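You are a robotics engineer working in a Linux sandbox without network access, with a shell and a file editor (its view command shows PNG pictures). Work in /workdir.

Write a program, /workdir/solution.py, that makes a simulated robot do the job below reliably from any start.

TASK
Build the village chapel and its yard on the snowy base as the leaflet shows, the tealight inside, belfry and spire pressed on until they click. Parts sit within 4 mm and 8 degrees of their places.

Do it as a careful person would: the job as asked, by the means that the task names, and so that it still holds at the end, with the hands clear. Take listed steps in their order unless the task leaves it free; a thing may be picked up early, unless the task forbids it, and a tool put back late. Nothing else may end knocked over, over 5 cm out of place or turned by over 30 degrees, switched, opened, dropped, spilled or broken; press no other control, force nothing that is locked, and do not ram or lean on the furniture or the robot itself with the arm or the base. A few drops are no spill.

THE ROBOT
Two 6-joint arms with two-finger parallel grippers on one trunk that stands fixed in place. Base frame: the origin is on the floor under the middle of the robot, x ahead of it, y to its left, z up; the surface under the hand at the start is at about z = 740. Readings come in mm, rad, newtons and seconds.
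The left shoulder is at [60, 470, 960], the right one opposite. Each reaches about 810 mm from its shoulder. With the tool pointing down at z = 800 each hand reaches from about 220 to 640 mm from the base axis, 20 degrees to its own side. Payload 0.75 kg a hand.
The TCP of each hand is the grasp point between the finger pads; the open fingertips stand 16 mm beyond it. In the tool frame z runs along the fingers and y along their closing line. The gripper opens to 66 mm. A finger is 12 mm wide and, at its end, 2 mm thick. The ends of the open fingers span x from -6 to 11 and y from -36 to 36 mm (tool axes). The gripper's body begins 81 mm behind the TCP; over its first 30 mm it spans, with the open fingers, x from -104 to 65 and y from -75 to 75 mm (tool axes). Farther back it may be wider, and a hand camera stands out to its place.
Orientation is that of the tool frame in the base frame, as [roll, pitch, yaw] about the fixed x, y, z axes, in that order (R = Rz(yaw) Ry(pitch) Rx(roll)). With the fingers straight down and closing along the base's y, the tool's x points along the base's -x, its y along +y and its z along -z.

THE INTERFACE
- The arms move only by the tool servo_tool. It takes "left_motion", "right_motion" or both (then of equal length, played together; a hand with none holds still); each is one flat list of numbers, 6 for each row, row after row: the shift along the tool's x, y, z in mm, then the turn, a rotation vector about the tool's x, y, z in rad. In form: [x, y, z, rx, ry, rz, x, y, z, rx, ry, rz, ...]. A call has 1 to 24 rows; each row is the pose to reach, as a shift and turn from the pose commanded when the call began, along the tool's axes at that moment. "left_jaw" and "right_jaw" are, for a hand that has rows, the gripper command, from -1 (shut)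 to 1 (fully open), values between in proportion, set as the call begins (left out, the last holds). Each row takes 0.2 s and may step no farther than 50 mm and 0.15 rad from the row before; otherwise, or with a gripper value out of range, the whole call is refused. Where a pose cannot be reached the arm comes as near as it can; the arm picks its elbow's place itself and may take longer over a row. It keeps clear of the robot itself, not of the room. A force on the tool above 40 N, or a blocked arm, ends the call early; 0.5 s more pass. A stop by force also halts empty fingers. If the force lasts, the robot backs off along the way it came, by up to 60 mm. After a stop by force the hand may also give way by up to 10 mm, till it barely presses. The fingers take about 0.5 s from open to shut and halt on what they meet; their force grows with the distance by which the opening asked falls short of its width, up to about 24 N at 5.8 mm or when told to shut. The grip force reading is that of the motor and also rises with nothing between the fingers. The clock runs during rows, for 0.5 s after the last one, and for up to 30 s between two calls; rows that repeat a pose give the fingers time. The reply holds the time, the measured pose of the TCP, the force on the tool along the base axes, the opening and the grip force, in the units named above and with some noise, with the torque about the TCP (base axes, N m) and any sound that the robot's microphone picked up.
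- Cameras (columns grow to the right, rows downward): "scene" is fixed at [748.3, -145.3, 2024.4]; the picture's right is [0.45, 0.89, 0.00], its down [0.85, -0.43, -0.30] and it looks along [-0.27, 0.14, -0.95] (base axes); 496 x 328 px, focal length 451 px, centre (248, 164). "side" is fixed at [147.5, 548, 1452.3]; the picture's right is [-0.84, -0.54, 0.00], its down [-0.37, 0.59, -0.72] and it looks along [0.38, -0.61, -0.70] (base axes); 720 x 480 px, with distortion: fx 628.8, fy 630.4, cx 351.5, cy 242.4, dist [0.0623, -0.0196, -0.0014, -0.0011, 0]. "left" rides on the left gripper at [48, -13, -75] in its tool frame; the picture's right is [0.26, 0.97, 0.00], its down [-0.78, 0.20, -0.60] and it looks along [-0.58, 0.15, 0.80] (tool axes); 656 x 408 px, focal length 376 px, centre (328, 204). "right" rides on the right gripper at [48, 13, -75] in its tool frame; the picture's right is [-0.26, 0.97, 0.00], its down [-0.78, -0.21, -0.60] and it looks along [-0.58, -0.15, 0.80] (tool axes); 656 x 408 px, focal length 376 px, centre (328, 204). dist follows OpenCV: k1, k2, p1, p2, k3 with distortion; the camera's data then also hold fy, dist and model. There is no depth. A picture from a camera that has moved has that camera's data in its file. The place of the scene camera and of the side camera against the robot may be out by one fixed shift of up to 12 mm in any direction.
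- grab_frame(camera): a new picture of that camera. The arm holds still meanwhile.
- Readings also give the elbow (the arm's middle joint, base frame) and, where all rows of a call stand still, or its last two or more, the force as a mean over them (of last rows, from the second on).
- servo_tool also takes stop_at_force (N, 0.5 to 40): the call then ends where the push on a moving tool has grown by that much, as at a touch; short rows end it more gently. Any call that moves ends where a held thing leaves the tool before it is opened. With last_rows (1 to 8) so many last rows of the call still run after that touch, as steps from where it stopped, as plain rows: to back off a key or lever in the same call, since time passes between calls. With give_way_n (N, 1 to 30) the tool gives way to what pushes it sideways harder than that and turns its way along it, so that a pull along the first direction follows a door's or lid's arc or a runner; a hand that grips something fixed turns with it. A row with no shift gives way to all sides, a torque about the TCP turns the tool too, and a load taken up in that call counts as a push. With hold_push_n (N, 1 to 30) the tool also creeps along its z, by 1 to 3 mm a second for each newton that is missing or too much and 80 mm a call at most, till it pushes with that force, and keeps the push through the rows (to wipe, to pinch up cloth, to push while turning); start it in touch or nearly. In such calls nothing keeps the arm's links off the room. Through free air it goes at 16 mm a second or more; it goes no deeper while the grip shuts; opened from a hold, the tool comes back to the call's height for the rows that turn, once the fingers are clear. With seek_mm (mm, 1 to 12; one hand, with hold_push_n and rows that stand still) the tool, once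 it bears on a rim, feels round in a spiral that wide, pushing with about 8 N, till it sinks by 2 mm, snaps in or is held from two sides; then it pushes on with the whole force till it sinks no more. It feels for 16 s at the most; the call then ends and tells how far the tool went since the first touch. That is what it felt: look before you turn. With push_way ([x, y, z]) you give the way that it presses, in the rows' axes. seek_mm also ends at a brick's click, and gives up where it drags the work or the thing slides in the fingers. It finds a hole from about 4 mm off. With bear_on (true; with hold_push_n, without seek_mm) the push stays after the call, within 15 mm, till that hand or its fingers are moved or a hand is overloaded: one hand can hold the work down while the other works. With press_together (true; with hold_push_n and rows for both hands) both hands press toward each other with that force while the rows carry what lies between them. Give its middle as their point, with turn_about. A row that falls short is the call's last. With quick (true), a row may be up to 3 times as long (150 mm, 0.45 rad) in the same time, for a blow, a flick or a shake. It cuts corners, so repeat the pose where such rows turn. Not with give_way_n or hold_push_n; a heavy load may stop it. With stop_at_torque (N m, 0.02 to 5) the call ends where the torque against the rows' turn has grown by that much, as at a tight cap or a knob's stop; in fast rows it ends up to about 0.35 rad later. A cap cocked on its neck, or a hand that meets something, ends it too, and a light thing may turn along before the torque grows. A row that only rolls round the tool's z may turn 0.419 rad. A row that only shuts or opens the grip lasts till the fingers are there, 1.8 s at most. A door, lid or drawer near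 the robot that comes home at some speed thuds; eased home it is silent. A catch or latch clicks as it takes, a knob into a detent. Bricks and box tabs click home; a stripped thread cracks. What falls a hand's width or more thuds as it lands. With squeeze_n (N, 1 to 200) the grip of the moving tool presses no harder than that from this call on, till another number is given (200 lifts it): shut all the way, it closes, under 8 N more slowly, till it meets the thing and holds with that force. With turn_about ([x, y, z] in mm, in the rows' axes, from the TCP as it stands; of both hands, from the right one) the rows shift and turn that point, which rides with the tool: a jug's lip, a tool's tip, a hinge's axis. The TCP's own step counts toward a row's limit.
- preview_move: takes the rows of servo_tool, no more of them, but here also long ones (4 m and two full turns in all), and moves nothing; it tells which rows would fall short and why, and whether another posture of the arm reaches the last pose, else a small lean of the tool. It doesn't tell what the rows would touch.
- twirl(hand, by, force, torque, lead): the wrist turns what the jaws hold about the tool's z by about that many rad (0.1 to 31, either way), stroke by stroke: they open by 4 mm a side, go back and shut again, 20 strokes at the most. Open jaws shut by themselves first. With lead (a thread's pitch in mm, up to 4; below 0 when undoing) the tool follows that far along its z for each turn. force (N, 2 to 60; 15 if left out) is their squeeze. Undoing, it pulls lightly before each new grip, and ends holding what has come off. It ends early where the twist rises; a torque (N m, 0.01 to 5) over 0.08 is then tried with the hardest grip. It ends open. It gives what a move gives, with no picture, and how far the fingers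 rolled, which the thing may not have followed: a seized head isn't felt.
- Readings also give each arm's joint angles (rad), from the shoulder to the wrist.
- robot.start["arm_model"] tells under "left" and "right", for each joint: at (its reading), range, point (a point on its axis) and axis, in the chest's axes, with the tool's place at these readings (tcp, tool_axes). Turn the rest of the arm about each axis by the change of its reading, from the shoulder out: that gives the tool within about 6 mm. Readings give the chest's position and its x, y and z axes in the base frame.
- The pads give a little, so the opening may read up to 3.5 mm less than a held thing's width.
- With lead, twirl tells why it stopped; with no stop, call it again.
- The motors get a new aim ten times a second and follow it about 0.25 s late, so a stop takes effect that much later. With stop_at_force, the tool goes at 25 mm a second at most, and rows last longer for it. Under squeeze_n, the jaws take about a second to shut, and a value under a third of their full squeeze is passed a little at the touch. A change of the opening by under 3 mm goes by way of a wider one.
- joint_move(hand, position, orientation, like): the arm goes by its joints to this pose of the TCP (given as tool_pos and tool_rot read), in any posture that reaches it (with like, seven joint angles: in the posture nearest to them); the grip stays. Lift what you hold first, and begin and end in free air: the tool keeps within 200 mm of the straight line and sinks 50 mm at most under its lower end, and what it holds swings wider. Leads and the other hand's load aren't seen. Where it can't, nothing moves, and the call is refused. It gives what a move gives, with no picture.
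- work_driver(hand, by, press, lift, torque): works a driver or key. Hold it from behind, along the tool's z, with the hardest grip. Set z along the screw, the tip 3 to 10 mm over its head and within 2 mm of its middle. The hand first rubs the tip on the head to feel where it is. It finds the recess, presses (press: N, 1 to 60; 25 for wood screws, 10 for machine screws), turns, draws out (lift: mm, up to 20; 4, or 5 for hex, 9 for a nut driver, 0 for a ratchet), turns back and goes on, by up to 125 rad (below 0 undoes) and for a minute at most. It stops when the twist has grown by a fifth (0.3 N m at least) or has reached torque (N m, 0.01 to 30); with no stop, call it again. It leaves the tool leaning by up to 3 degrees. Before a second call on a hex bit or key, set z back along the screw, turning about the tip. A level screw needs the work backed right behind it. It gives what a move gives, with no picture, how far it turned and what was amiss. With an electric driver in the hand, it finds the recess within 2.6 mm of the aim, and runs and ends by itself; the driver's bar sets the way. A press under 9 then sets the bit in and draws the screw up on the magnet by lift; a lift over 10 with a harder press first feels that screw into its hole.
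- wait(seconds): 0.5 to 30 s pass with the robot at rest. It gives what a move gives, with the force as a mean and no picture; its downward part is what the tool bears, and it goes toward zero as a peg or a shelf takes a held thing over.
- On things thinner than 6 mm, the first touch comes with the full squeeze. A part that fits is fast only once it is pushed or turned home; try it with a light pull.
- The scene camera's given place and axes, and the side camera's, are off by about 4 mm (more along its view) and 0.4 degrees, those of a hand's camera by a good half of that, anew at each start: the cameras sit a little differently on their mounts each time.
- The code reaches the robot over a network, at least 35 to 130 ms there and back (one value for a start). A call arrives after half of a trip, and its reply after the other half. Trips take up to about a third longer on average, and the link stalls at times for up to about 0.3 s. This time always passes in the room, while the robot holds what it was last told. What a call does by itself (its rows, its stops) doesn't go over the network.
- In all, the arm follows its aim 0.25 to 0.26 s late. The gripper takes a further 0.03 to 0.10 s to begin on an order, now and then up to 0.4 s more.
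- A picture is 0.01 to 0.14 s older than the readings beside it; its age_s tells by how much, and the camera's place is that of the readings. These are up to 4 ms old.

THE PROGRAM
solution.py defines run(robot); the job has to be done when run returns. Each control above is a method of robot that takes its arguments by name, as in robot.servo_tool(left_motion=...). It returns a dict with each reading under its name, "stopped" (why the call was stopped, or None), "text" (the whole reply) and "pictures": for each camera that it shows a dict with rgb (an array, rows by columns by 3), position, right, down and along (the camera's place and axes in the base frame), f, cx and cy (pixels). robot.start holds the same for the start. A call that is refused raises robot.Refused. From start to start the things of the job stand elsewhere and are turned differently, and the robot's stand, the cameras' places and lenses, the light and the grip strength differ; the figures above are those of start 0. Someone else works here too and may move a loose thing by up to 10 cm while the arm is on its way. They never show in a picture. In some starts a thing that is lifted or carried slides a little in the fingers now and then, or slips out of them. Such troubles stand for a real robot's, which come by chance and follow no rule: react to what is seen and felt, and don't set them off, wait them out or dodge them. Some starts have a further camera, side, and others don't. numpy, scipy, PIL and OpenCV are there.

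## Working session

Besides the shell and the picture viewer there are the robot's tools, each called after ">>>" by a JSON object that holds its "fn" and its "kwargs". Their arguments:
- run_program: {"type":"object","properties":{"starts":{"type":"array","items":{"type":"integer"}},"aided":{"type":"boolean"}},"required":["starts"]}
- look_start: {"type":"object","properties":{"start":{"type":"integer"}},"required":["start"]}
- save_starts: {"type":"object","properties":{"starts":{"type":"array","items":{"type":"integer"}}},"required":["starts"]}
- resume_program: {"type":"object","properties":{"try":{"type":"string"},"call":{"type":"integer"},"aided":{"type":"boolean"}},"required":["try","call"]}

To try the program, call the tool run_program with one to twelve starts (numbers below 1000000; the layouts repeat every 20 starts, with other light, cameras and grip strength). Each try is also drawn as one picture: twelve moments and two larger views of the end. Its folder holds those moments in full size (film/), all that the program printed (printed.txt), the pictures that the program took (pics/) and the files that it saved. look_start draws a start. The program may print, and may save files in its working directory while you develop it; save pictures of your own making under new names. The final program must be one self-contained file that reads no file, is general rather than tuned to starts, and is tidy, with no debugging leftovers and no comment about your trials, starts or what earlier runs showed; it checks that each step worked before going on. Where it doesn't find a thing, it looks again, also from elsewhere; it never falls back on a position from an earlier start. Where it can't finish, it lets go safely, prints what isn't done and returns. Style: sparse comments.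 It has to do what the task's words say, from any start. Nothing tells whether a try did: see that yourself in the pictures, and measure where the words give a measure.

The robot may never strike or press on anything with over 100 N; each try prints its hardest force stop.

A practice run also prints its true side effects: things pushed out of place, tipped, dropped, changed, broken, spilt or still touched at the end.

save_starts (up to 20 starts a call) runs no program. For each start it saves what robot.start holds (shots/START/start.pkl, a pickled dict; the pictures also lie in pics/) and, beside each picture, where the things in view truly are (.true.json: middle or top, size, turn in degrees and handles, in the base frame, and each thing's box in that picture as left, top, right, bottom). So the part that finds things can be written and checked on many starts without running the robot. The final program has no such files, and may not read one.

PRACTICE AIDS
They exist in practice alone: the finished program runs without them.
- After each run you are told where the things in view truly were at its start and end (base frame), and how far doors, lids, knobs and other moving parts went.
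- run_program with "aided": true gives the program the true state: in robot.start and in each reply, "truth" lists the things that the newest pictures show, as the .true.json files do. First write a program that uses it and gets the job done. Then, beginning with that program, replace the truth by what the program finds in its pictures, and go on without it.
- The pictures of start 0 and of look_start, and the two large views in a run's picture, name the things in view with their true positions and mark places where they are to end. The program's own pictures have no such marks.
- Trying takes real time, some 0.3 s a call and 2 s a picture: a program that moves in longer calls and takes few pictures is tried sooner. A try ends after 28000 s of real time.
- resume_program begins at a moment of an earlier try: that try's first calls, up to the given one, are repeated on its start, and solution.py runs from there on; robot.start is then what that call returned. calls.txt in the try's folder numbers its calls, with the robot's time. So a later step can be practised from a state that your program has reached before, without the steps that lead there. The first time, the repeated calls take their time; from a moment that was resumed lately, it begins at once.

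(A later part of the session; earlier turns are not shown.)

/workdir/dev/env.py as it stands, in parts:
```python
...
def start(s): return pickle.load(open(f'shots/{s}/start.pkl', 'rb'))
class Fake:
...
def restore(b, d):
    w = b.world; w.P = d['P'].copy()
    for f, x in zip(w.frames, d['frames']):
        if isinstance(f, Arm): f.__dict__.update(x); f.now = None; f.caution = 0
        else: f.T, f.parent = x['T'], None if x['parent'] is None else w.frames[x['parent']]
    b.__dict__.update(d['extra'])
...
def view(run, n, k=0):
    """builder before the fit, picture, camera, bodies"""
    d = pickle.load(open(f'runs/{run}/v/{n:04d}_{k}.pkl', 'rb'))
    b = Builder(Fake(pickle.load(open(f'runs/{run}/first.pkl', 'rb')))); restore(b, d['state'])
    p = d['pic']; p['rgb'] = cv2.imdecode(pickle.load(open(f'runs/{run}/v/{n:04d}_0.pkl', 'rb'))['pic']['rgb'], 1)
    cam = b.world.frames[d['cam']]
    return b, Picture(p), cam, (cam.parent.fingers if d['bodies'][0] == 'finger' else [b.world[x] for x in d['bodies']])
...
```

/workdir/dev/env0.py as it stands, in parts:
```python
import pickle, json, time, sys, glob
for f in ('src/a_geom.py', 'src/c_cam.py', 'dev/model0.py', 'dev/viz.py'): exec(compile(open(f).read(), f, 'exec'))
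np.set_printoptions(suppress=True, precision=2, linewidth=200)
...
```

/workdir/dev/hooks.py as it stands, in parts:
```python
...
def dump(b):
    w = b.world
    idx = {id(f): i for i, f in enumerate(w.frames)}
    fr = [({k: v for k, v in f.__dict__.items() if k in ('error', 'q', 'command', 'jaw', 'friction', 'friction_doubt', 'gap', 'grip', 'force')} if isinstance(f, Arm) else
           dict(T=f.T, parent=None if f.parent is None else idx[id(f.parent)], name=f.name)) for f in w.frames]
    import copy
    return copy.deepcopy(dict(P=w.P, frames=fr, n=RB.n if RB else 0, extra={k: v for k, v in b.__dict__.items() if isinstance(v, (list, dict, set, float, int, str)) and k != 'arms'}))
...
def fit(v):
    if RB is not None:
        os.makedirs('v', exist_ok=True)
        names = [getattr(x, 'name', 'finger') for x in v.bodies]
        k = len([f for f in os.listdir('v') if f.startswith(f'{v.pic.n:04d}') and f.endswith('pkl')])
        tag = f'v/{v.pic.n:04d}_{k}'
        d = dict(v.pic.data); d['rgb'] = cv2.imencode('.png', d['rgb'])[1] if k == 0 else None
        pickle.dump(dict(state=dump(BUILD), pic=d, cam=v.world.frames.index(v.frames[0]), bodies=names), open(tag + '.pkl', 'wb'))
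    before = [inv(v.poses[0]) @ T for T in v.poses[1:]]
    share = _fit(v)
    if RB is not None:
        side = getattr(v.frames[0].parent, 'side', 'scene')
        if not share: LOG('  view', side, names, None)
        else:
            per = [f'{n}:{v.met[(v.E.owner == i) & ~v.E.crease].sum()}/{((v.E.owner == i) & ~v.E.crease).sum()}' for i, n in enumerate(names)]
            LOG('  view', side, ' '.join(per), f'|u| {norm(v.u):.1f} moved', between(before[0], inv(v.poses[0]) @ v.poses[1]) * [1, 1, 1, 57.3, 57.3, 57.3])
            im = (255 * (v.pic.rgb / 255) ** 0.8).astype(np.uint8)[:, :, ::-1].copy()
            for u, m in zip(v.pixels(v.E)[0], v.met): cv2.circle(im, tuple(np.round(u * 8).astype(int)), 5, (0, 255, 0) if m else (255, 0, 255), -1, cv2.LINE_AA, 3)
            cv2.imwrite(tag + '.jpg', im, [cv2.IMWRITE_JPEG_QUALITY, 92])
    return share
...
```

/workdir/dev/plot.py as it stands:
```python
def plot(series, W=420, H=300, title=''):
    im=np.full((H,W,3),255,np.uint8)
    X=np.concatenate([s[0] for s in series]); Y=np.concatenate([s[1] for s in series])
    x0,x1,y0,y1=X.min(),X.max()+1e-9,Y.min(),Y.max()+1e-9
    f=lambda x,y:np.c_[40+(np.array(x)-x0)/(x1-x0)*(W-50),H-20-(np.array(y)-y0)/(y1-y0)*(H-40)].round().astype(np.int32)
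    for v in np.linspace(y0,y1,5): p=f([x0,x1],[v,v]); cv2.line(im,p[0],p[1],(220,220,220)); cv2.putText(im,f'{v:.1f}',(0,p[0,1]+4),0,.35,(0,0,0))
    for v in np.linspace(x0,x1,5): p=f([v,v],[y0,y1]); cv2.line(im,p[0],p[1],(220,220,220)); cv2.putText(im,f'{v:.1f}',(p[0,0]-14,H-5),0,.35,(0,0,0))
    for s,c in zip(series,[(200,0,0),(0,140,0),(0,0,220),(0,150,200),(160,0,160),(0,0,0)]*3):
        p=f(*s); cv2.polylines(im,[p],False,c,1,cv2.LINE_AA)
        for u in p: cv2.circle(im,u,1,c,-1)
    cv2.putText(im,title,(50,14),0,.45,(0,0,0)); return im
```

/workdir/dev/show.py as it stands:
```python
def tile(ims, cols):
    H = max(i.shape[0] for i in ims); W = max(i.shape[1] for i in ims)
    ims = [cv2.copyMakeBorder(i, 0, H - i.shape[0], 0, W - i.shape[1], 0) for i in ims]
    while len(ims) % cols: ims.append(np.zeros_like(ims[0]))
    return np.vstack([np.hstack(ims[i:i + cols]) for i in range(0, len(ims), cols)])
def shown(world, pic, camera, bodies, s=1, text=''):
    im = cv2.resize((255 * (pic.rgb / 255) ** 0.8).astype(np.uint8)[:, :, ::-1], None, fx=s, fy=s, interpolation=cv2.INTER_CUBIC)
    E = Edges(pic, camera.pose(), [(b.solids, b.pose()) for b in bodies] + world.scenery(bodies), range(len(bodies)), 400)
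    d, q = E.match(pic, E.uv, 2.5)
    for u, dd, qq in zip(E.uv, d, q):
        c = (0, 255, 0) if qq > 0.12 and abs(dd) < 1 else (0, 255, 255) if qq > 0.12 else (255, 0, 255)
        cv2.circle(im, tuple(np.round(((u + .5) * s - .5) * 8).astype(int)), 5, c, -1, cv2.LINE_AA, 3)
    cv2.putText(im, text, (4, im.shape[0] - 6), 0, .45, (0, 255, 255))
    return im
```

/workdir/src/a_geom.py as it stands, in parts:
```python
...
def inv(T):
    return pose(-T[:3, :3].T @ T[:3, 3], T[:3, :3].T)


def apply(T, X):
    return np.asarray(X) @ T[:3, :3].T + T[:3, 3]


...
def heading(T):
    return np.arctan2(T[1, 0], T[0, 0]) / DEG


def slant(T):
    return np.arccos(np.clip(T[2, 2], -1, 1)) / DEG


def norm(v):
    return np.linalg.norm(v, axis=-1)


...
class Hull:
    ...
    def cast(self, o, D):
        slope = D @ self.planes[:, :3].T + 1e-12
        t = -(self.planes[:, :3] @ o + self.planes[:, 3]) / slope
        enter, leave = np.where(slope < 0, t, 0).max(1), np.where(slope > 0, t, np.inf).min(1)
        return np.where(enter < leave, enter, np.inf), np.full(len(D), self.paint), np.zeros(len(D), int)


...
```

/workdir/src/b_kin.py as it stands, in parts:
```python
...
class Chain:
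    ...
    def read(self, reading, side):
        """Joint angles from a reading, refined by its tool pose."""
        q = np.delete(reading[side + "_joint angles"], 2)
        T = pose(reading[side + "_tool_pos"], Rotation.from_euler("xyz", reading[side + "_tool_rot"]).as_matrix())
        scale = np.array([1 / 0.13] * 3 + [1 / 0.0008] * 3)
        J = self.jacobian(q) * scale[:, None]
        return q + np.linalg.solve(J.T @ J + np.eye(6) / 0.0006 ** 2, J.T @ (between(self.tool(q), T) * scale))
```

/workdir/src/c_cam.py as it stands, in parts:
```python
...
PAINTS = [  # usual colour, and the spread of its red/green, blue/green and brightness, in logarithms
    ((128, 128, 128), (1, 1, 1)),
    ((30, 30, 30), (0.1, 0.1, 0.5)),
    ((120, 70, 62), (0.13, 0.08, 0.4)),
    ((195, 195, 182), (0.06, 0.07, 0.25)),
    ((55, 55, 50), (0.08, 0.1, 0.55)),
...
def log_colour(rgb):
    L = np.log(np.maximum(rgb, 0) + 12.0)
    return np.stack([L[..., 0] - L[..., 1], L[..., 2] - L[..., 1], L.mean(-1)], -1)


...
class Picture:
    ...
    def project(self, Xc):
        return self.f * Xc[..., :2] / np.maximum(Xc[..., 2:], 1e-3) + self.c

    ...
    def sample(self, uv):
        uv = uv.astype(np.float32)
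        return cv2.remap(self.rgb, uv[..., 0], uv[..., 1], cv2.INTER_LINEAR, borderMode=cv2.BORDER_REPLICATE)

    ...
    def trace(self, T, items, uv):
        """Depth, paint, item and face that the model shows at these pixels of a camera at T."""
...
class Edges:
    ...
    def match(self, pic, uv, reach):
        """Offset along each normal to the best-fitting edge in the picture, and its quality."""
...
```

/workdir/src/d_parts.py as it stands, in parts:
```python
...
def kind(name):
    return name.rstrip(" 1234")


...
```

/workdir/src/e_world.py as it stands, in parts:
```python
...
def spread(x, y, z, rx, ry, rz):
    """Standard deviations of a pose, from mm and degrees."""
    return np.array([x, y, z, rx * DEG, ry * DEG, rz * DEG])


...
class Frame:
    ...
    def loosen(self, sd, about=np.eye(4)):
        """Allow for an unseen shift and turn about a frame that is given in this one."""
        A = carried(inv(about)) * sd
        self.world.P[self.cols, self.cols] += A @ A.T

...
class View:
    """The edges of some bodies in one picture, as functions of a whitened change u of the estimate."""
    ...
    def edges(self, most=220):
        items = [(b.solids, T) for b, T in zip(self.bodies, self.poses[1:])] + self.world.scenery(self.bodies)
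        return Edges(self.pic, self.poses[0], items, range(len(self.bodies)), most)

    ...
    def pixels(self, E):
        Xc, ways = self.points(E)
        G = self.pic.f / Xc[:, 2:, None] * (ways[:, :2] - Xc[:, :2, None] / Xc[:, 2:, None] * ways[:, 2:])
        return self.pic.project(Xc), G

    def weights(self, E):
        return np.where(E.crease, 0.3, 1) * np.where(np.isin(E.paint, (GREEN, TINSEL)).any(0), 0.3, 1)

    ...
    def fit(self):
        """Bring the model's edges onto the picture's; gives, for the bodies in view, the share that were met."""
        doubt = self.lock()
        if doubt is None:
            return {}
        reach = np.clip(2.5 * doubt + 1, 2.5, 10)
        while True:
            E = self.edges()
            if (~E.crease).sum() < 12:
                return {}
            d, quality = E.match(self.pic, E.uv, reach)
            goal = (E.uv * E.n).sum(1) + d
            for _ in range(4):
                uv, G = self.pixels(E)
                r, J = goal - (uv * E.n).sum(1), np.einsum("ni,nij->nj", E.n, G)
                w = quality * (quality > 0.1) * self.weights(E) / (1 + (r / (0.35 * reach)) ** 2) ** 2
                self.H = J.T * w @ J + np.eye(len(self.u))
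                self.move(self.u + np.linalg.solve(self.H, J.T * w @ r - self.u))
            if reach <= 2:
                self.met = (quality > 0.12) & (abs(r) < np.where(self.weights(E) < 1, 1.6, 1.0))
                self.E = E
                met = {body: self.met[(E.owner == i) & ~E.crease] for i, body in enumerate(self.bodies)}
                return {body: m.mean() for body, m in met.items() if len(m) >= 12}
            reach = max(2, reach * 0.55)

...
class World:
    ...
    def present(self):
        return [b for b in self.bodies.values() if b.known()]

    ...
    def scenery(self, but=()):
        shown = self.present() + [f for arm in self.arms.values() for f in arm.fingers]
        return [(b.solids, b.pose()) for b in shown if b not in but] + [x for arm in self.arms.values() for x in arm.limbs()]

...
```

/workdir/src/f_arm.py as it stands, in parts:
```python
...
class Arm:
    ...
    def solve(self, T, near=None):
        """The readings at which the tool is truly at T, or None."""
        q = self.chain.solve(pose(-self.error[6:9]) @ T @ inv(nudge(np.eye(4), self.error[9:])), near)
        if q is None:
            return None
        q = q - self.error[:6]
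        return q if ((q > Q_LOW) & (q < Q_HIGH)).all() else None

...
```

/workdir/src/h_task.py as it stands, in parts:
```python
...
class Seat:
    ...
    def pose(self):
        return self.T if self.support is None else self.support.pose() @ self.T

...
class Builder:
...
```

View /workdir/view/m.png

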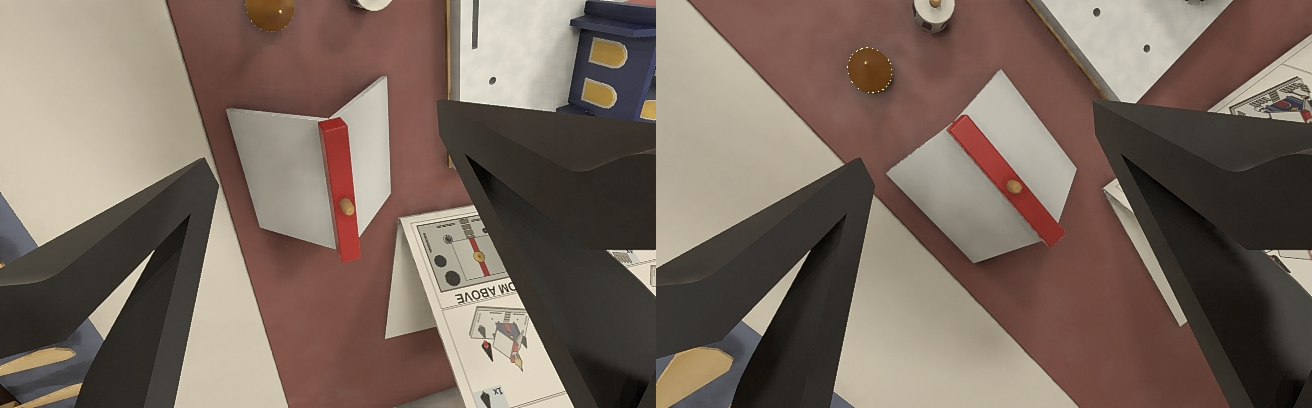

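```bash
cd /workdir; cat > dev/t9.py <<'E'
exec(open('dev/env.py').read())
b,pic,cam,bodies=view('022_start6',279)
w=b.world
for x in w.present(): print(x.name, x.pose()[:3,3], round(heading(x.pose())), round(slant(x.pose())))
items=w.scenery()
print(pic.trace(cam.pose(),items,np.array([[300.,180],[340,180]])), len(w.present()))
E
python dev/t9.py; grep "leaflet" runs/022_start*/log.txt | cut -c1-170
```

```text
base [512.14 -13.03 760.11] -84 0
rack [454.37 197.26 756.35] -96 0
strip [315.   -50.48 756.49] -97 0
leaflet [686.95  27.69 740.02] -95 0
roof [ 580.77 -254.07  739.9 ] -89 0
tealight [535.31   9.62 748.68] -54 1
belfry [ 456.97 -209.    739.99] 0 0
spire [ 460.68 -273.66  740.  ] 0 0
fence 1 [318.55 210.86 746.06] -96 0
fence 2 [357.35 206.97 746.06] -96 0
fence 3 [396.16 203.09 746.06] -96 0
fence 4 [434.96 199.2  746.05] -96 0
wall 1 [538.17 -26.89 759.23] 6 0
wall 2 [530.83  46.05 759.76] 6 0
door gable [497.8    5.57 749.24] -84 0
window gable [571.79  13.1  748.86] -84 0
snowman [330.38  68.53 746.21] -97 0
tree 1 [322.69   9.03 746.2 ] -97 0
tree 2 [315.   -50.48 746.19] -97 0
lantern [ 307.31 -109.98  746.18] -97 0
tall tree [ 299.63 -169.49  746.17] -97 0
(array([0., 0.]), array([1, 1]), array([28, 28]), array([300, 300])) 21
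runs/022_start0/log.txt:[5 6s] spot leaflet 0.5662814 [677.05  25.37 740.  ]
runs/022_start0/log.txt:[5 6s]   view scene leaflet:121/121 |u| 1.5 moved [ 0.06  0.58  3.74 -0.17  0.03  0.51]
runs/022_start2/log.txt:[5 7s] spot leaflet 0.30635828 [682.95  26.49 740.  ]
runs/022_start2/log.txt:[5 7s]   view scene leaflet:164/217 |u| 0.8 moved [-5.63  2.6   0.83 -0.07  0.03 -0.25]
runs/022_start3/log.txt:[5 7s] spot leaflet 0.43077856 [689.87 -34.54 740.  ]
runs/022_start3/log.txt:[5 7s]   view scene leaflet:217/217 |u| 1.7 moved [ 0.94  1.16  4.76 -0.25 -0.03  0.37]
runs/022_start5/log.txt:[5 6s] spot leaflet 0.5211234 [696.24  58.12 740.  ]
runs/022_start5/log.txt:[5 6s]   view scene leaflet:112/112 |u| 0.7 moved [ 0.18  0.08  1.47 -0.1   0.05  0.12]
runs/022_start6/log.txt:[5 7s] spot leaflet 0.56762815 [682.68  25.   740.  ]
runs/022_start6/log.txt:[5 7s]   view scene leaflet:142/150 |u| 1.3 moved [-2.34  1.01  1.52 -0.23  0.05 -0.77]
runs/022_start7/log.txt:[5 6s] spot leaflet 0.47883606 [684.09  12.26 740.  ]
runs/022_start7/log.txt:[5 6s]   view scene leaflet:188/188 |u| 2.0 moved [ 0.08  1.07  2.49 -0.4  -0.02  1.37]
```

```bash
cd /workdir; python - <<'E'
p='src/a_geom.py'; s=open(p).read()
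s=s.replace("return np.where(enter < leave, enter, np.inf),","return np.where((enter < leave) & (enter > 0), enter, np.inf),")
open(p,'w').write(s)
E
cat >> dev/env.py <<'E'
import re, os
_B = {}
def qview(run, n, k=0):
    if 'b' not in _B: _B['b'] = Builder(Fake(start(0)))
    b = _B['b']; d = pickle.load(open(f'runs/{run}/v/{n:04d}_{k}.pkl', 'rb')); restore(b, d['state'])
    p = d['pic']; p['rgb'] = cv2.imdecode(pickle.load(open(f'runs/{run}/v/{n:04d}_0.pkl', 'rb'))['pic']['rgb'], 1)
    cam = b.world.frames[d['cam']]
    return b, Picture(p), cam, (cam.parent.fingers if d['bodies'][0] == 'finger' else [b.world[x] for x in d['bodies']])
def index(pattern):
    """(run, n, k, side, {name: (met, all)}) of all logged views"""
    out = []
    for d in sorted(glob.glob(f'runs/{pattern}*')):
        cnt = {}
        for l in open(d + '/log.txt'):
            m = re.match(r'\[(\d+) \d+s\]   view (\w+) (.*)', l)
            if m:
                n = int(m[1]); k = cnt[n] = cnt.get(n, -1) + 1
                out.append((d[5:], n, k, m[2], {a.strip(): (int(x), int(y)) for a, x, y in re.findall(r'([a-z][a-z 0-9]*):(\d+)/(\d+)', m[3])}))
    return out
E
cat > dev/t9.py <<'E'
exec(open('dev/env.py').read())
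I=index('022')
import collections
S=collections.defaultdict(list)
for run,n,k,side,c in I:
    for name,(m,a) in c.items():
        if a>=12: S[kind(name)].append(m/a)
for k,v in S.items(): print(f'{k:13s}',len(v),np.percentile(v,[2,10,25,50,75]))
# are the pictures of the two eyes saved properly?
b,pic,cam,bodies=qview('022_start0',[x for x in I if x[2]==1 and x[1]>50][0][1],1); print(cam.parent.side, norm(pic.T[:3,3]-cam.pose()[:3,3]))
E
python dev/t9.py; ls runs/022_start0/pics | wc -l; ls runs/022_start0/pics | sed -n 20,26p
```

```text
finger        11 [0.62 0.68 0.7  0.86 0.9 ]
base          952 [0.76 0.9  0.96 0.98 1.  ]
rack          101 [0.   0.67 0.85 0.97 1.  ]
strip         66 [0.54 0.68 0.9  0.98 1.  ]
roof          137 [0.57 0.63 0.74 0.85 0.96]
leaflet       6 [0.77 0.85 0.96 1.   1.  ]
tealight      84 [0.28 0.43 0.62 0.75 0.87]
belfry        88 [0.68 0.77 0.82 0.85 0.91]
spire         62 [0.09 0.73 0.82 0.86 0.92]
door gable    86 [0.55 0.69 0.75 0.81 0.87]
window gable  82 [0.61 0.65 0.7  0.84 0.91]
wall          210 [0.14 0.41 0.61 0.89 0.95]
tree          136 [0.47 0.57 0.63 0.73 0.82]
tall tree     76 [0.36 0.42 0.49 0.62 0.71]
lantern       60 [0.66 0.7  0.77 0.87 0.95]
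snowman       60 [0.62 0.68 0.78 0.84 0.91]
fence         239 [0.36 0.7  0.77 0.85 0.91]
left 10.986497750742197
452
021_right.png
024_right.json
024_right.png
026_right.json
026_right.png
029_right.json
029_right.png
```

```bash
cd /workdir; sed -i "s/if not share: LOG('  view', side, names, None)/if not share: LOG('  view', f'{v.pic.n}_{k}', side, names, None)/; s/LOG('  view', side, ' '.join(per)/LOG('  view', f'{v.pic.n}_{k}', side, ' '.join(per)/" dev/hooks.py; cat >> dev/env.py <<'E'
def files(pattern):
    """(run, n, side, names, held, {name: (distance, parent)}) of first fits"""
    cache = f'view/idx_{pattern}.pkl'
    if os.path.exists(cache): return pickle.load(open(cache, 'rb'))
    out = []; b = _B.setdefault('b', Builder(Fake(start(0))))
    for f in sorted(glob.glob(f'runs/{pattern}*/v/*_0.pkl')):
        d = pickle.load(open(f, 'rb')); restore(b, d['state']); cam = b.world.frames[d['cam']]
        if d['bodies'][0] == 'finger' or cam.parent is None: continue
        par = lambda x: 'own' if x.parent is cam.parent else 'held' if isinstance(x.parent, Arm) else getattr(x.parent, 'name', 'table')
        out.append((f.split('/')[1], int(f[-10:-6]), {x: (norm(b.world[x].pose()[:3, 3] - cam.pose()[:3, 3]), par(b.world[x])) for x in d['bodies']}))
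    pickle.dump(out, open(cache, 'wb')); return out
def pick(kinds, pattern='022', first=True, parents=None, most=40, seed=0):
    L = [(r, n) for r, n, c in files(pattern) if any(kind(x) in kinds and (not parents or c[x][1] in parents) for x in list(c)[:1 if first else 9])]
    rs = np.random.RandomState(seed); return [L[i] for i in sorted(rs.permutation(len(L))[:most])]
def fitted(run, n, loosen=0.7):
    b, pic, cam, bodies = qview(run, n); bodies = list(dict.fromkeys(bodies))
    for x in bodies: x.loosen(spread(1, 1, 1, 0.5, 0.5, 0.5) * loosen * (1 if isinstance(x.parent, Arm) else np.array([1, 1, .3, .3, .3, 1])))
    v = View(b.world, pic, cam, bodies); return b, v, v.fit()
def zoom(v, body, size=260, dots=True):
    T = inv(v.poses[0]) @ v.poses[1 + v.bodies.index(body)]
    uv = v.pic.project(apply(T, np.vstack([h.box for h in body.hulls]))); lo = np.clip(uv.min(0) - 8, 0, v.pic.size - 30); hi = np.clip(uv.max(0) + 8, lo + 20, v.pic.size)
    s = size / (hi - lo).max(); M = np.array([[s, 0, -s * lo[0]], [0, s, -s * lo[1]]])
    im = cv2.warpAffine((255 * (v.pic.rgb / 255) ** 0.85).astype(np.uint8)[:, :, ::-1].copy(), M, (size, size), flags=cv2.INTER_CUBIC)
    if dots:
        for u, m, c in zip(v.pixels(v.E)[0], v.met, v.E.crease): cv2.circle(im, tuple(np.round((u - lo) * s * 8).astype(int)), 8 if not c else 4, (0, 255, 0) if m else (255, 0, 255), -1, cv2.LINE_AA, 3)
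    return im
def sheet(views, kinds, cols=6, size=260, dots=True, out='view/m.png'):
    ims = []
    for run, n in views:
        b, v, sh = fitted(run, n)
        body = [x for x in v.bodies if x.kind in kinds][0]
        if body not in sh: continue
        im = zoom(v, body, size, dots); cv2.putText(im, f'{run[9:]}:{n} {sh[body]:.2f}', (3, 13), 0, .45, (0, 255, 255)); ims.append(im)
    cv2.imwrite(out, tile(ims, cols))
def refine(kd, make, views, rounds=2):
    """make(p) -> solids, with p(value[, sd]) marking the parameters"""
    init = []; make(lambda v, sd=1.0: (init.append((v, sd)), v)[1]); x0, sd = np.array(init).T; x = x0.copy()
    def build(x): it = iter(x); return make(lambda v, sd=1.0: next(it))
    for r in range(rounds):
        solids = build(x); moved = [build(x + 1e-4 * e) for e in np.eye(len(x))]
        H, g, shares = np.diag(sd ** -2.), (x0 - x) / sd ** 2, []
        for run, n in views:
            for f in _B.setdefault('b', Builder(Fake(start(0)))).world.bodies.values():
                if f.kind == kd: f.solids = solids
            b, v, sh = fitted(run, n)
            mine = [i for i, f in enumerate(v.bodies) if f.kind == kd and sh.get(f, 0) > 0.35]
            if not mine: continue
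            shares += [sh[v.bodies[i]] for i in mine]
            E = v.edges(400); d, q = E.match(v.pic, E.uv, 2.2); uv, G = v.pixels(E); Ju = np.einsum('ni,nij->nj', E.n, G)
            w = q * (q > 0.1) * v.weights(E) / (1 + (d / 1.0) ** 2) ** 2 / 0.5 ** 2 * 0.3
            def pts(sol):
                X = []
                for i, f in enumerate(v.bodies):
                    for s in (sol if f.kind == kd else f.solids):
                        X.append(apply(inv(v.poses[0]) @ v.poses[i + 1] @ s.frame, s.edges(apply(inv(v.poses[i + 1] @ s.frame), v.poses[0][:3, 3]))[0]))
                return np.vstack(X)
            X0 = pts(solids); Jp = np.zeros((len(d), len(x)))
            for j, m in enumerate(moved):
                X1 = pts(m)
                if X1.shape == X0.shape: Jp[:, j] = ((v.pic.project(X1[E.index]) - v.pic.project(X0[E.index])) * E.n).sum(1) / 1e-4
            A = np.linalg.inv(Ju.T * w @ Ju + np.eye(len(v.u))); B = Jp.T * w @ Ju
            H += Jp.T * w @ Jp - B @ A @ B.T; g += Jp.T * w @ d - B @ A @ (Ju.T * w @ d - v.u)
        x = x + np.linalg.solve(H, g)
        print(kd, len(shares), 'share', np.percentile(shares, [10, 50, 90]))
    print('  ' + '  '.join(f'{a:g}>{b_:.2f}({s:.2f})' for a, b_, s in zip(x0, x, np.sqrt(np.diag(np.linalg.inv(H))))))
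    return x
E
cat > dev/t9.py <<'E'
exec(open('dev/env.py').read())
t=time.time(); files('022'); print(time.time()-t)
sheet(pick(['tealight'],most=18),['tealight'],6,280)
E
python dev/t9.py
```

```text
0.7966136932373047
```

View /workdir/view/m.png

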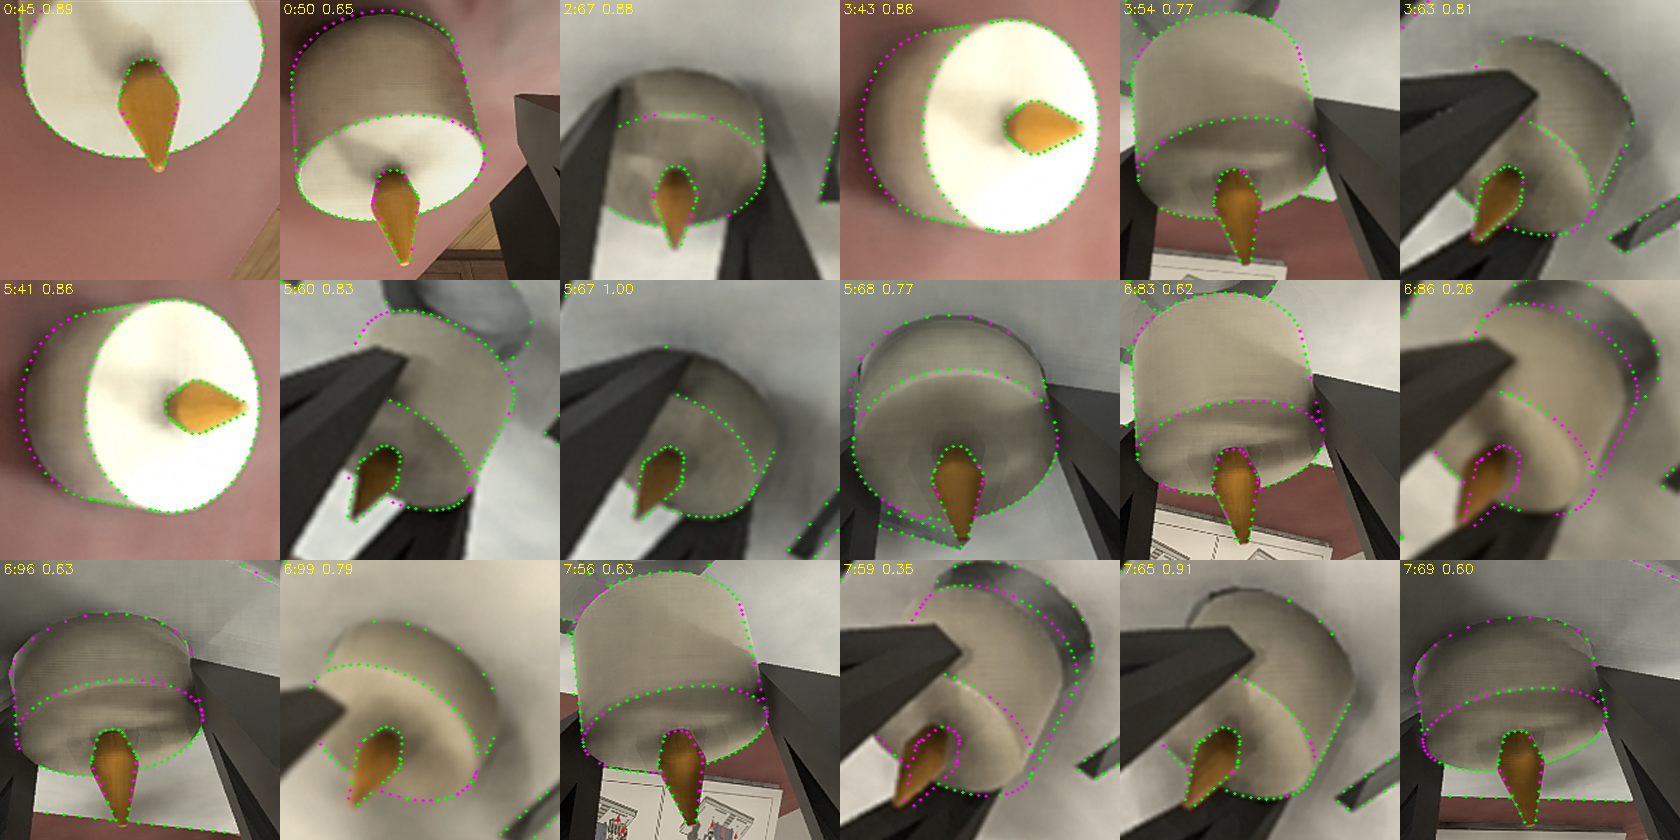

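```bash
cd /workdir; cat > dev/paints.py <<'E'
exec(open('dev/env.py').read())
import collections
names='ANY HIDDEN TABLE SNOW HOLE STONE WOOD BLUE GOLD WHITE RED BLACK GREEN TINSEL SHADE WAX PAPER FINGER'.split()
L=files(sys.argv[1]); rs=np.random.RandomState(0); S=collections.defaultdict(list)
for i in rs.permutation(len(L))[:420]:
    run,n,c=L[i]; b,v,sh=fitted(run,n)
    if not sh or min(sh.values())<0.55: continue
    items=[(x.solids,T) for x,T in zip(v.bodies,v.poses[1:])]+b.world.scenery(v.bodies)
    E=v.E; uv=v.pixels(E)[0]
    for side,s in ((0,-2.2),(1,2.2)):
        p=uv+s*E.n; rgb=v.pic.sample(p[None])[0]; item=v.pic.trace(v.poses[0],items,p)[2]
        for pt,it,col in zip(E.paint[side],item,log_colour(rgb)):
            S[(names[pt], v.bodies[it].kind if 0<=it<len(v.bodies) else '-')].append(col)
pickle.dump(dict(S),open('view/paints.pkl','wb'))
def rgb(m): g=m[2]-(m[0]+m[1])/3; return np.round(np.exp([g+m[0],g,g+m[1]])-12).astype(int)
for k in sorted(S):
    X=np.array(S[k])
    if len(X)<150 or k[0]=='ANY': continue
    lo,m,hi=np.percentile(X,[10,50,90],0); i=names.index(k[0])
    print(f'{k[0]:7s}{k[1]:13s}{len(X):6d}',rgb((lo+hi)/2*0.5+m*0.5),((hi-lo)/2.56).round(3),'| now',PAINTS[i])
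E
time python dev/paints.py 022
```

```text
BLACK  lantern        1455 [34 30 25] [0.07 0.06 0.29] | now ((35, 33, 30), (0.1, 0.1, 0.5))
BLACK  snowman        1428 [18 16 14] [0.06 0.04 0.44] | now ((35, 33, 30), (0.1, 0.1, 0.5))
BLUE   -              1253 [33 32 37] [0.05 0.13 0.53] | now ((52, 52, 85), (0.1, 0.16, 0.45))
BLUE   door gable     4821 [41 39 50] [0.05 0.13 0.36] | now ((52, 52, 85), (0.1, 0.16, 0.45))
BLUE   wall           9456 [39 37 45] [0.08 0.14 0.35] | now ((52, 52, 85), (0.1, 0.16, 0.45))
BLUE   window gable   5510 [46 45 56] [0.06 0.13 0.43] | now ((52, 52, 85), (0.1, 0.16, 0.45))
FINGER -              1409 [18 15 12] [0.06 0.09 0.46] | now ((42, 40, 37), (0.09, 0.09, 0.45))
GOLD   door gable      206 [165 127  57] [0.04 0.23 0.25] | now ((165, 120, 35), (0.12, 0.3, 0.45))
GOLD   lantern         564 [119  90  43] [0.06 0.25 0.36] | now ((165, 120, 35), (0.12, 0.3, 0.45))
GOLD   spire           966 [98 73 34] [0.09 0.14 0.35] | now ((165, 120, 35), (0.12, 0.3, 0.45))
GOLD   tealight        718 [102  68  26] [0.03 0.13 0.47] | now ((165, 120, 35), (0.12, 0.3, 0.45))
GOLD   wall           1628 [122  91  38] [0.03 0.14 0.17] | now ((165, 120, 35), (0.12, 0.3, 0.45))
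GOLD   window gable    508 [188 153  80] [0.06 0.2  0.29] | now ((165, 120, 35), (0.12, 0.3, 0.45))
GREEN  tree           2466 [32 37 25] [0.13 0.1  0.48] | now ((40, 60, 42), (0.15, 0.15, 0.5))
HOLE   base          15317 [61 58 52] [0.06 0.03 0.39] | now ((55, 55, 50), (0.08, 0.1, 0.55))
PAPER  -              1516 [144 136 119] [0.02 0.03 0.29] | now ((175, 168, 150), (0.07, 0.08, 0.35))
RED    -               551 [67 26 22] [0.17 0.04 0.27] | now ((140, 35, 30), (0.22, 0.12, 0.4))
RED    door gable      509 [89 34 28] [0.21 0.1  0.31] | now ((140, 35, 30), (0.22, 0.12, 0.4))
RED    roof           4820 [99 36 31] [0.26 0.03 0.29] | now ((140, 35, 30), (0.22, 0.12, 0.4))
RED    snowman         432 [70 31 27] [0.23 0.04 0.4 ] | now ((140, 35, 30), (0.22, 0.12, 0.4))
SHADE  -               194 [85 76 66] [0.04 0.04 0.28] | now ((110, 110, 102), (0.07, 0.08, 0.4))
SHADE  base           3943 [99 93 83] [0.04 0.03 0.27] | now ((110, 110, 102), (0.07, 0.08, 0.4))
SNOW   -               732 [178 174 160] [0.02 0.02 0.24] | now ((195, 195, 182), (0.06, 0.07, 0.25))
SNOW   base          42379 [167 164 153] [0.02 0.02 0.22] | now ((195, 195, 182), (0.06, 0.07, 0.25))
SNOW   roof           3984 [141 135 123] [0.02 0.02 0.23] | now ((195, 195, 182), (0.06, 0.07, 0.25))
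STONE  base          10183 [112 104  88] [0.02 0.02 0.15] | now ((125, 115, 95), (0.06, 0.08, 0.3))
TABLE  -             15179 [80 52 44] [0.06 0.03 0.28] | now ((120, 70, 62), (0.13, 0.08, 0.4))
TINSEL tall tree       896 [83 67 39] [0.06 0.18 0.4 ] | now ((125, 100, 50), (0.12, 0.2, 0.5))
WAX    belfry         1665 [99 90 80] [0.03 0.07 0.39] | now ((120, 105, 92), (0.12, 0.1, 0.5))
WAX    tealight       1083 [108  96  78] [0.08 0.03 0.37] | now ((120, 105, 92), (0.12, 0.1, 0.5))
WHITE  -               527 [89 84 73] [0.05 0.04 0.29] | now ((170, 165, 155), (0.07, 0.08, 0.35))
WHITE  belfry         1329 [104  98  84] [0.02 0.03 0.44] | now ((170, 165, 155), (0.07, 0.08, 0.35))
WHITE  door gable     1054 [137 125 109] [0.04 0.03 0.23] | now ((170, 165, 155), (0.07, 0.08, 0.35))
WHITE  fence         11049 [117 108  92] [0.04 0.04 0.35] | now ((170, 165, 155), (0.07, 0.08, 0.35))
WHITE  snowman        1048 [104  99  90] [0.05 0.03 0.36] | now ((170, 165, 155), (0.07, 0.08, 0.35))
WHITE  tealight       1845 [144 135 114] [0.04 0.06 0.49] | now ((170, 165, 155), (0.07, 0.08, 0.35))
WHITE  wall           3406 [119 110  92] [0.03 0.05 0.18] | now ((170, 165, 155), (0.07, 0.08, 0.35))
WHITE  window gable    619 [156 146 126] [0.04 0.06 0.19] | now ((170, 165, 155), (0.07, 0.08, 0.35))
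WOOD   -              3467 [91 66 41] [0.07 0.07 0.53] | now ((185, 135, 75), (0.1, 0.15, 0.45))
WOOD   base           3773 [80 59 37] [0.05 0.07 0.35] | now ((185, 135, 75), (0.1, 0.15, 0.45))
WOOD   belfry          692 [65 48 29] [0.03 0.06 0.51] | now ((185, 135, 75), (0.1, 0.15, 0.45))
WOOD   rack           3627 [125  93  60] [0.06 0.06 0.41] | now ((185, 135, 75), (0.1, 0.15, 0.45))
WOOD   roof            933 [92 61 35] [0.1  0.06 0.43] | now ((185, 135, 75), (0.1, 0.15, 0.45))
WOOD   strip          1669 [133 100  63] [0.06 0.06 0.4 ] | now ((185, 135, 75), (0.1, 0.15, 0.45))
WOOD   tall tree       164 [72 55 34] [0.03 0.05 0.14] | now ((185, 135, 75), (0.1, 0.15, 0.45))
WOOD   tree            664 [74 56 35] [0.06 0.07 0.21] | now ((185, 135, 75), (0.1, 0.15, 0.45))
real	1m11.554s
user	1m41.:00s
sys	0m4.730s
```

```bash
cd /workdir; ls; wc -l src/*.py dev/*.py; cat dev/mk.sh; cat dev/x0.py; cat dev/hooks.py
```

```text
dev
pics
runs
shots
solution.py
src
start0
view
   274 src/a_geom.py
    64 src/b_kin.py
   178 src/c_cam.py
   141 src/d_parts.py
   259 src/e_world.py
   199 src/f_arm.py
   202 src/g_plan.py
   389 src/h_task.py
    22 dev/arm0.py
    80 dev/arm1.py
    15 dev/crop.py
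     6 dev/dump.py
    32 dev/e1.py
    13 dev/e2.py
    21 dev/eA.py
   135 dev/env.py
     6 dev/env0.py
    29 dev/f1.py
    43 dev/f2.py
    40 dev/f3.py
   105 dev/hooks.py
    40 dev/kin.py
    13 dev/m1.py
    33 dev/m2.py
    30 dev/m3.py
    24 dev/m4.py
    73 dev/model0.py
    15 dev/mont.py
    14 dev/ov.py
    20 dev/paints.py
    11 dev/plot.py
     4 dev/raw.py
    14 dev/show.py
    12 dev/sim.py
    17 dev/sum.py
    15 dev/t1.py
    14 dev/t2.py
    18 dev/t3.py
    22 dev/t4.py
    25 dev/t5.py
    12 dev/t6.py
    24 dev/t7.py
    25 dev/t8.py
     3 dev/t9.py
   134 dev/viz.py
    10 dev/x0.py
    20 dev/x1.py
     4 dev/xh.py
  2899 total
#!/bin/bash
# mk.sh [experiment file]
cd /workdir; cat src/*.py dev/hooks.py $1 > solution.py; python -c "import ast;ast.parse(open('solution.py').read())"
def dev(robot):
    b = fresh(robot)
    try:
        b.survey(); save(b, 'found')
        b.draw_base(); save(b, 'drawn')
        for name in CHAPEL + YARD:
            b.carry(b.world[name]); save(b, name.replace(' ', '_'))
        b.withdraw(b.left); b.withdraw(b.right)
    except Stuck as e:
        print('STUCK', e); LOG('STUCK', e)


# ======== dev hooks
import pickle, time, os
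np.set_printoptions(suppress=True, precision=2, linewidth=200)
class Counted:
    def __init__(s, robot, n=0): s._r, s.n, s.Refused, s.start = robot, n, robot.Refused, robot.start
    def __getattr__(s, k):
        def f(**kw):
            s.n += 1; r = getattr(s._r, k)(**kw)
            if r.get('stopped'): LOG('  STOPPED', r['stopped'])
            if r.get('truth'): s.truth = r['truth']
            return r
        return f
RB = None; T0 = time.time(); LOGF = None
def LOG(*a):
    global LOGF
    if LOGF is None: LOGF = open('log.txt', 'w')
    print(f'[{RB.n if RB else 0} {time.time() - T0:.0f}s]', *[round(x, 2) if isinstance(x, float) else x for x in a], file=LOGF, flush=True)
def dump(b):
    w = b.world
    idx = {id(f): i for i, f in enumerate(w.frames)}
    fr = [({k: v for k, v in f.__dict__.items() if k in ('error', 'q', 'command', 'jaw', 'friction', 'friction_doubt', 'gap', 'grip', 'force')} if isinstance(f, Arm) else
           dict(T=f.T, parent=None if f.parent is None else idx[id(f.parent)], name=f.name)) for f in w.frames]
    import copy
    return copy.deepcopy(dict(P=w.P, frames=fr, n=RB.n if RB else 0, extra={k: v for k, v in b.__dict__.items() if isinstance(v, (list, dict, set, float, int, str)) and k != 'arms'}))
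def restore(b, d):
    w = b.world; w.P = d['P'].copy()
    for f, x in zip(w.frames, d['frames']):
        if isinstance(f, Arm): f.__dict__.update(x); f.now = None; f.caution = 0
        else: f.T, f.parent = x['T'], None if x['parent'] is None else w.frames[x['parent']]
    b.__dict__.update(d['extra'])
def save(b, name): pickle.dump(dump(b), open(f'st_{name}.pkl', 'wb')); LOG('saved', name)
BUILD = None
_init = Builder.__init__
def init(s, robot):
    global BUILD
    _init(s, robot); BUILD = s
Builder.__init__ = init
_pinit = Picture.__init__
def pinit(s, data): _pinit(s, data); s.n = RB.n if RB else 0; s.data = data
Picture.__init__ = pinit
_fit = View.fit
def fit(v):
    if RB is not None:
        os.makedirs('v', exist_ok=True)
        names = [getattr(x, 'name', 'finger') for x in v.bodies]
        k = len([f for f in os.listdir('v') if f.startswith(f'{v.pic.n:04d}') and f.endswith('pkl')])
        tag = f'v/{v.pic.n:04d}_{k}'
        d = dict(v.pic.data); d['rgb'] = cv2.imencode('.png', d['rgb'])[1] if k == 0 else None
        pickle.dump(dict(state=dump(BUILD), pic=d, cam=v.world.frames.index(v.frames[0]), bodies=names), open(tag + '.pkl', 'wb'))
    before = [inv(v.poses[0]) @ T for T in v.poses[1:]]
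    share = _fit(v)
    if RB is not None:
        side = getattr(v.frames[0].parent, 'side', 'scene')
        if not share: LOG('  view', f'{v.pic.n}_{k}', side, names, None)
        else:
            per = [f'{n}:{v.met[(v.E.owner == i) & ~v.E.crease].sum()}/{((v.E.owner == i) & ~v.E.crease).sum()}' for i, n in enumerate(names)]
            LOG('  view', f'{v.pic.n}_{k}', side, ' '.join(per), f'|u| {norm(v.u):.1f} moved', between(before[0], inv(v.poses[0]) @ v.poses[1]) * [1, 1, 1, 57.3, 57.3, 57.3])
            im = (255 * (v.pic.rgb / 255) ** 0.8).astype(np.uint8)[:, :, ::-1].copy()
            for u, m in zip(v.pixels(v.E)[0], v.met): cv2.circle(im, tuple(np.round(u * 8).astype(int)), 5, (0, 255, 0) if m else (255, 0, 255), -1, cv2.LINE_AA, 3)
            cv2.imwrite(tag + '.jpg', im, [cv2.IMWRITE_JPEG_QUALITY, 92])
    return share
View.fit = fit
_follow = Arm.follow
def follow(s, path, *a, **k):
    ok = _follow(s, path, *a, **k)
    LOG('  move', s.side, ok, 'at', s.pose()[:3, 3].round(1), 'miss', s.pose()[:3, 3] - s.pose(path[-1])[:3, 3], 'dq', ((s.q - path[-1]) * 1000).round(0), 'F', s.force, 'gap', s.gap)
    return ok
Arm.follow = follow
_run = run
def run(robot):
    global RB
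    RB = Counted(robot)
    try: (dev if 'dev' in globals() else _run)(RB)
    finally:
        if BUILD: save(BUILD, 'end')
def resumed(robot, path):
    d = pickle.load(open('/workdir/runs/' + path, 'rb')); robot.n = d['n']
    st = pickle.load(open('/workdir/shots/0/start.pkl', 'rb'))
    import glob
    first = {}
    for f in sorted(glob.glob('/workdir/runs/' + path.split('/')[0] + '/first.pkl')): st = pickle.load(open(f, 'rb'))
    now = robot.start; robot.start = st
    pickle.dump(st, open('first.pkl', 'wb'))
    b = Builder(robot); restore(b, d); return b
def fresh(robot):
    pickle.dump(robot.start, open('first.pkl', 'wb')); return Builder(robot)
def foot(b, part, angle=0):
    return between(b.target(part, angle), part.pose()) * [1, 1, 1, 57.3, 57.3, 57.3]
def doubt(b, part):
    J = part.against(b.base); return np.sqrt(np.diag(J @ b.world.P @ J.T))
SENT = []
_send = Arm.send
def send(s, commands, *a, **k):
    q0, c0, t0 = s.q, s.command, getattr(s, 'reply', {}).get('time', 0)
    ok = _send(s, commands, *a, **k); r = s.reply
    SENT.append(dict(n=RB.n, side=s.side, q0=q0, c0=c0, cs=np.array(commands), q=s.q, t=r['time'], F=np.r_[r[s.side + '_wrist_force'], r[s.side + '_torque']], Fm=r.get(s.side + '_mean force'), ok=ok))
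    more = [l for l in r['text'].splitlines() if not l.startswith(('left_', 'right_', 'chest', 'time')) and 'joints allow' not in l]
    odd = {k: v for k, v in r.items() if not k.startswith(('left', 'right', 'chest', 'time', 'text', 'pictures', 'stopped', 'truth'))}
    if more or odd: LOG('  text', more, odd)
    return ok
Arm.send = send
_save = save
def save(b, name): _save(b, name); pickle.dump(SENT, open('sent.pkl', 'wb'))
```

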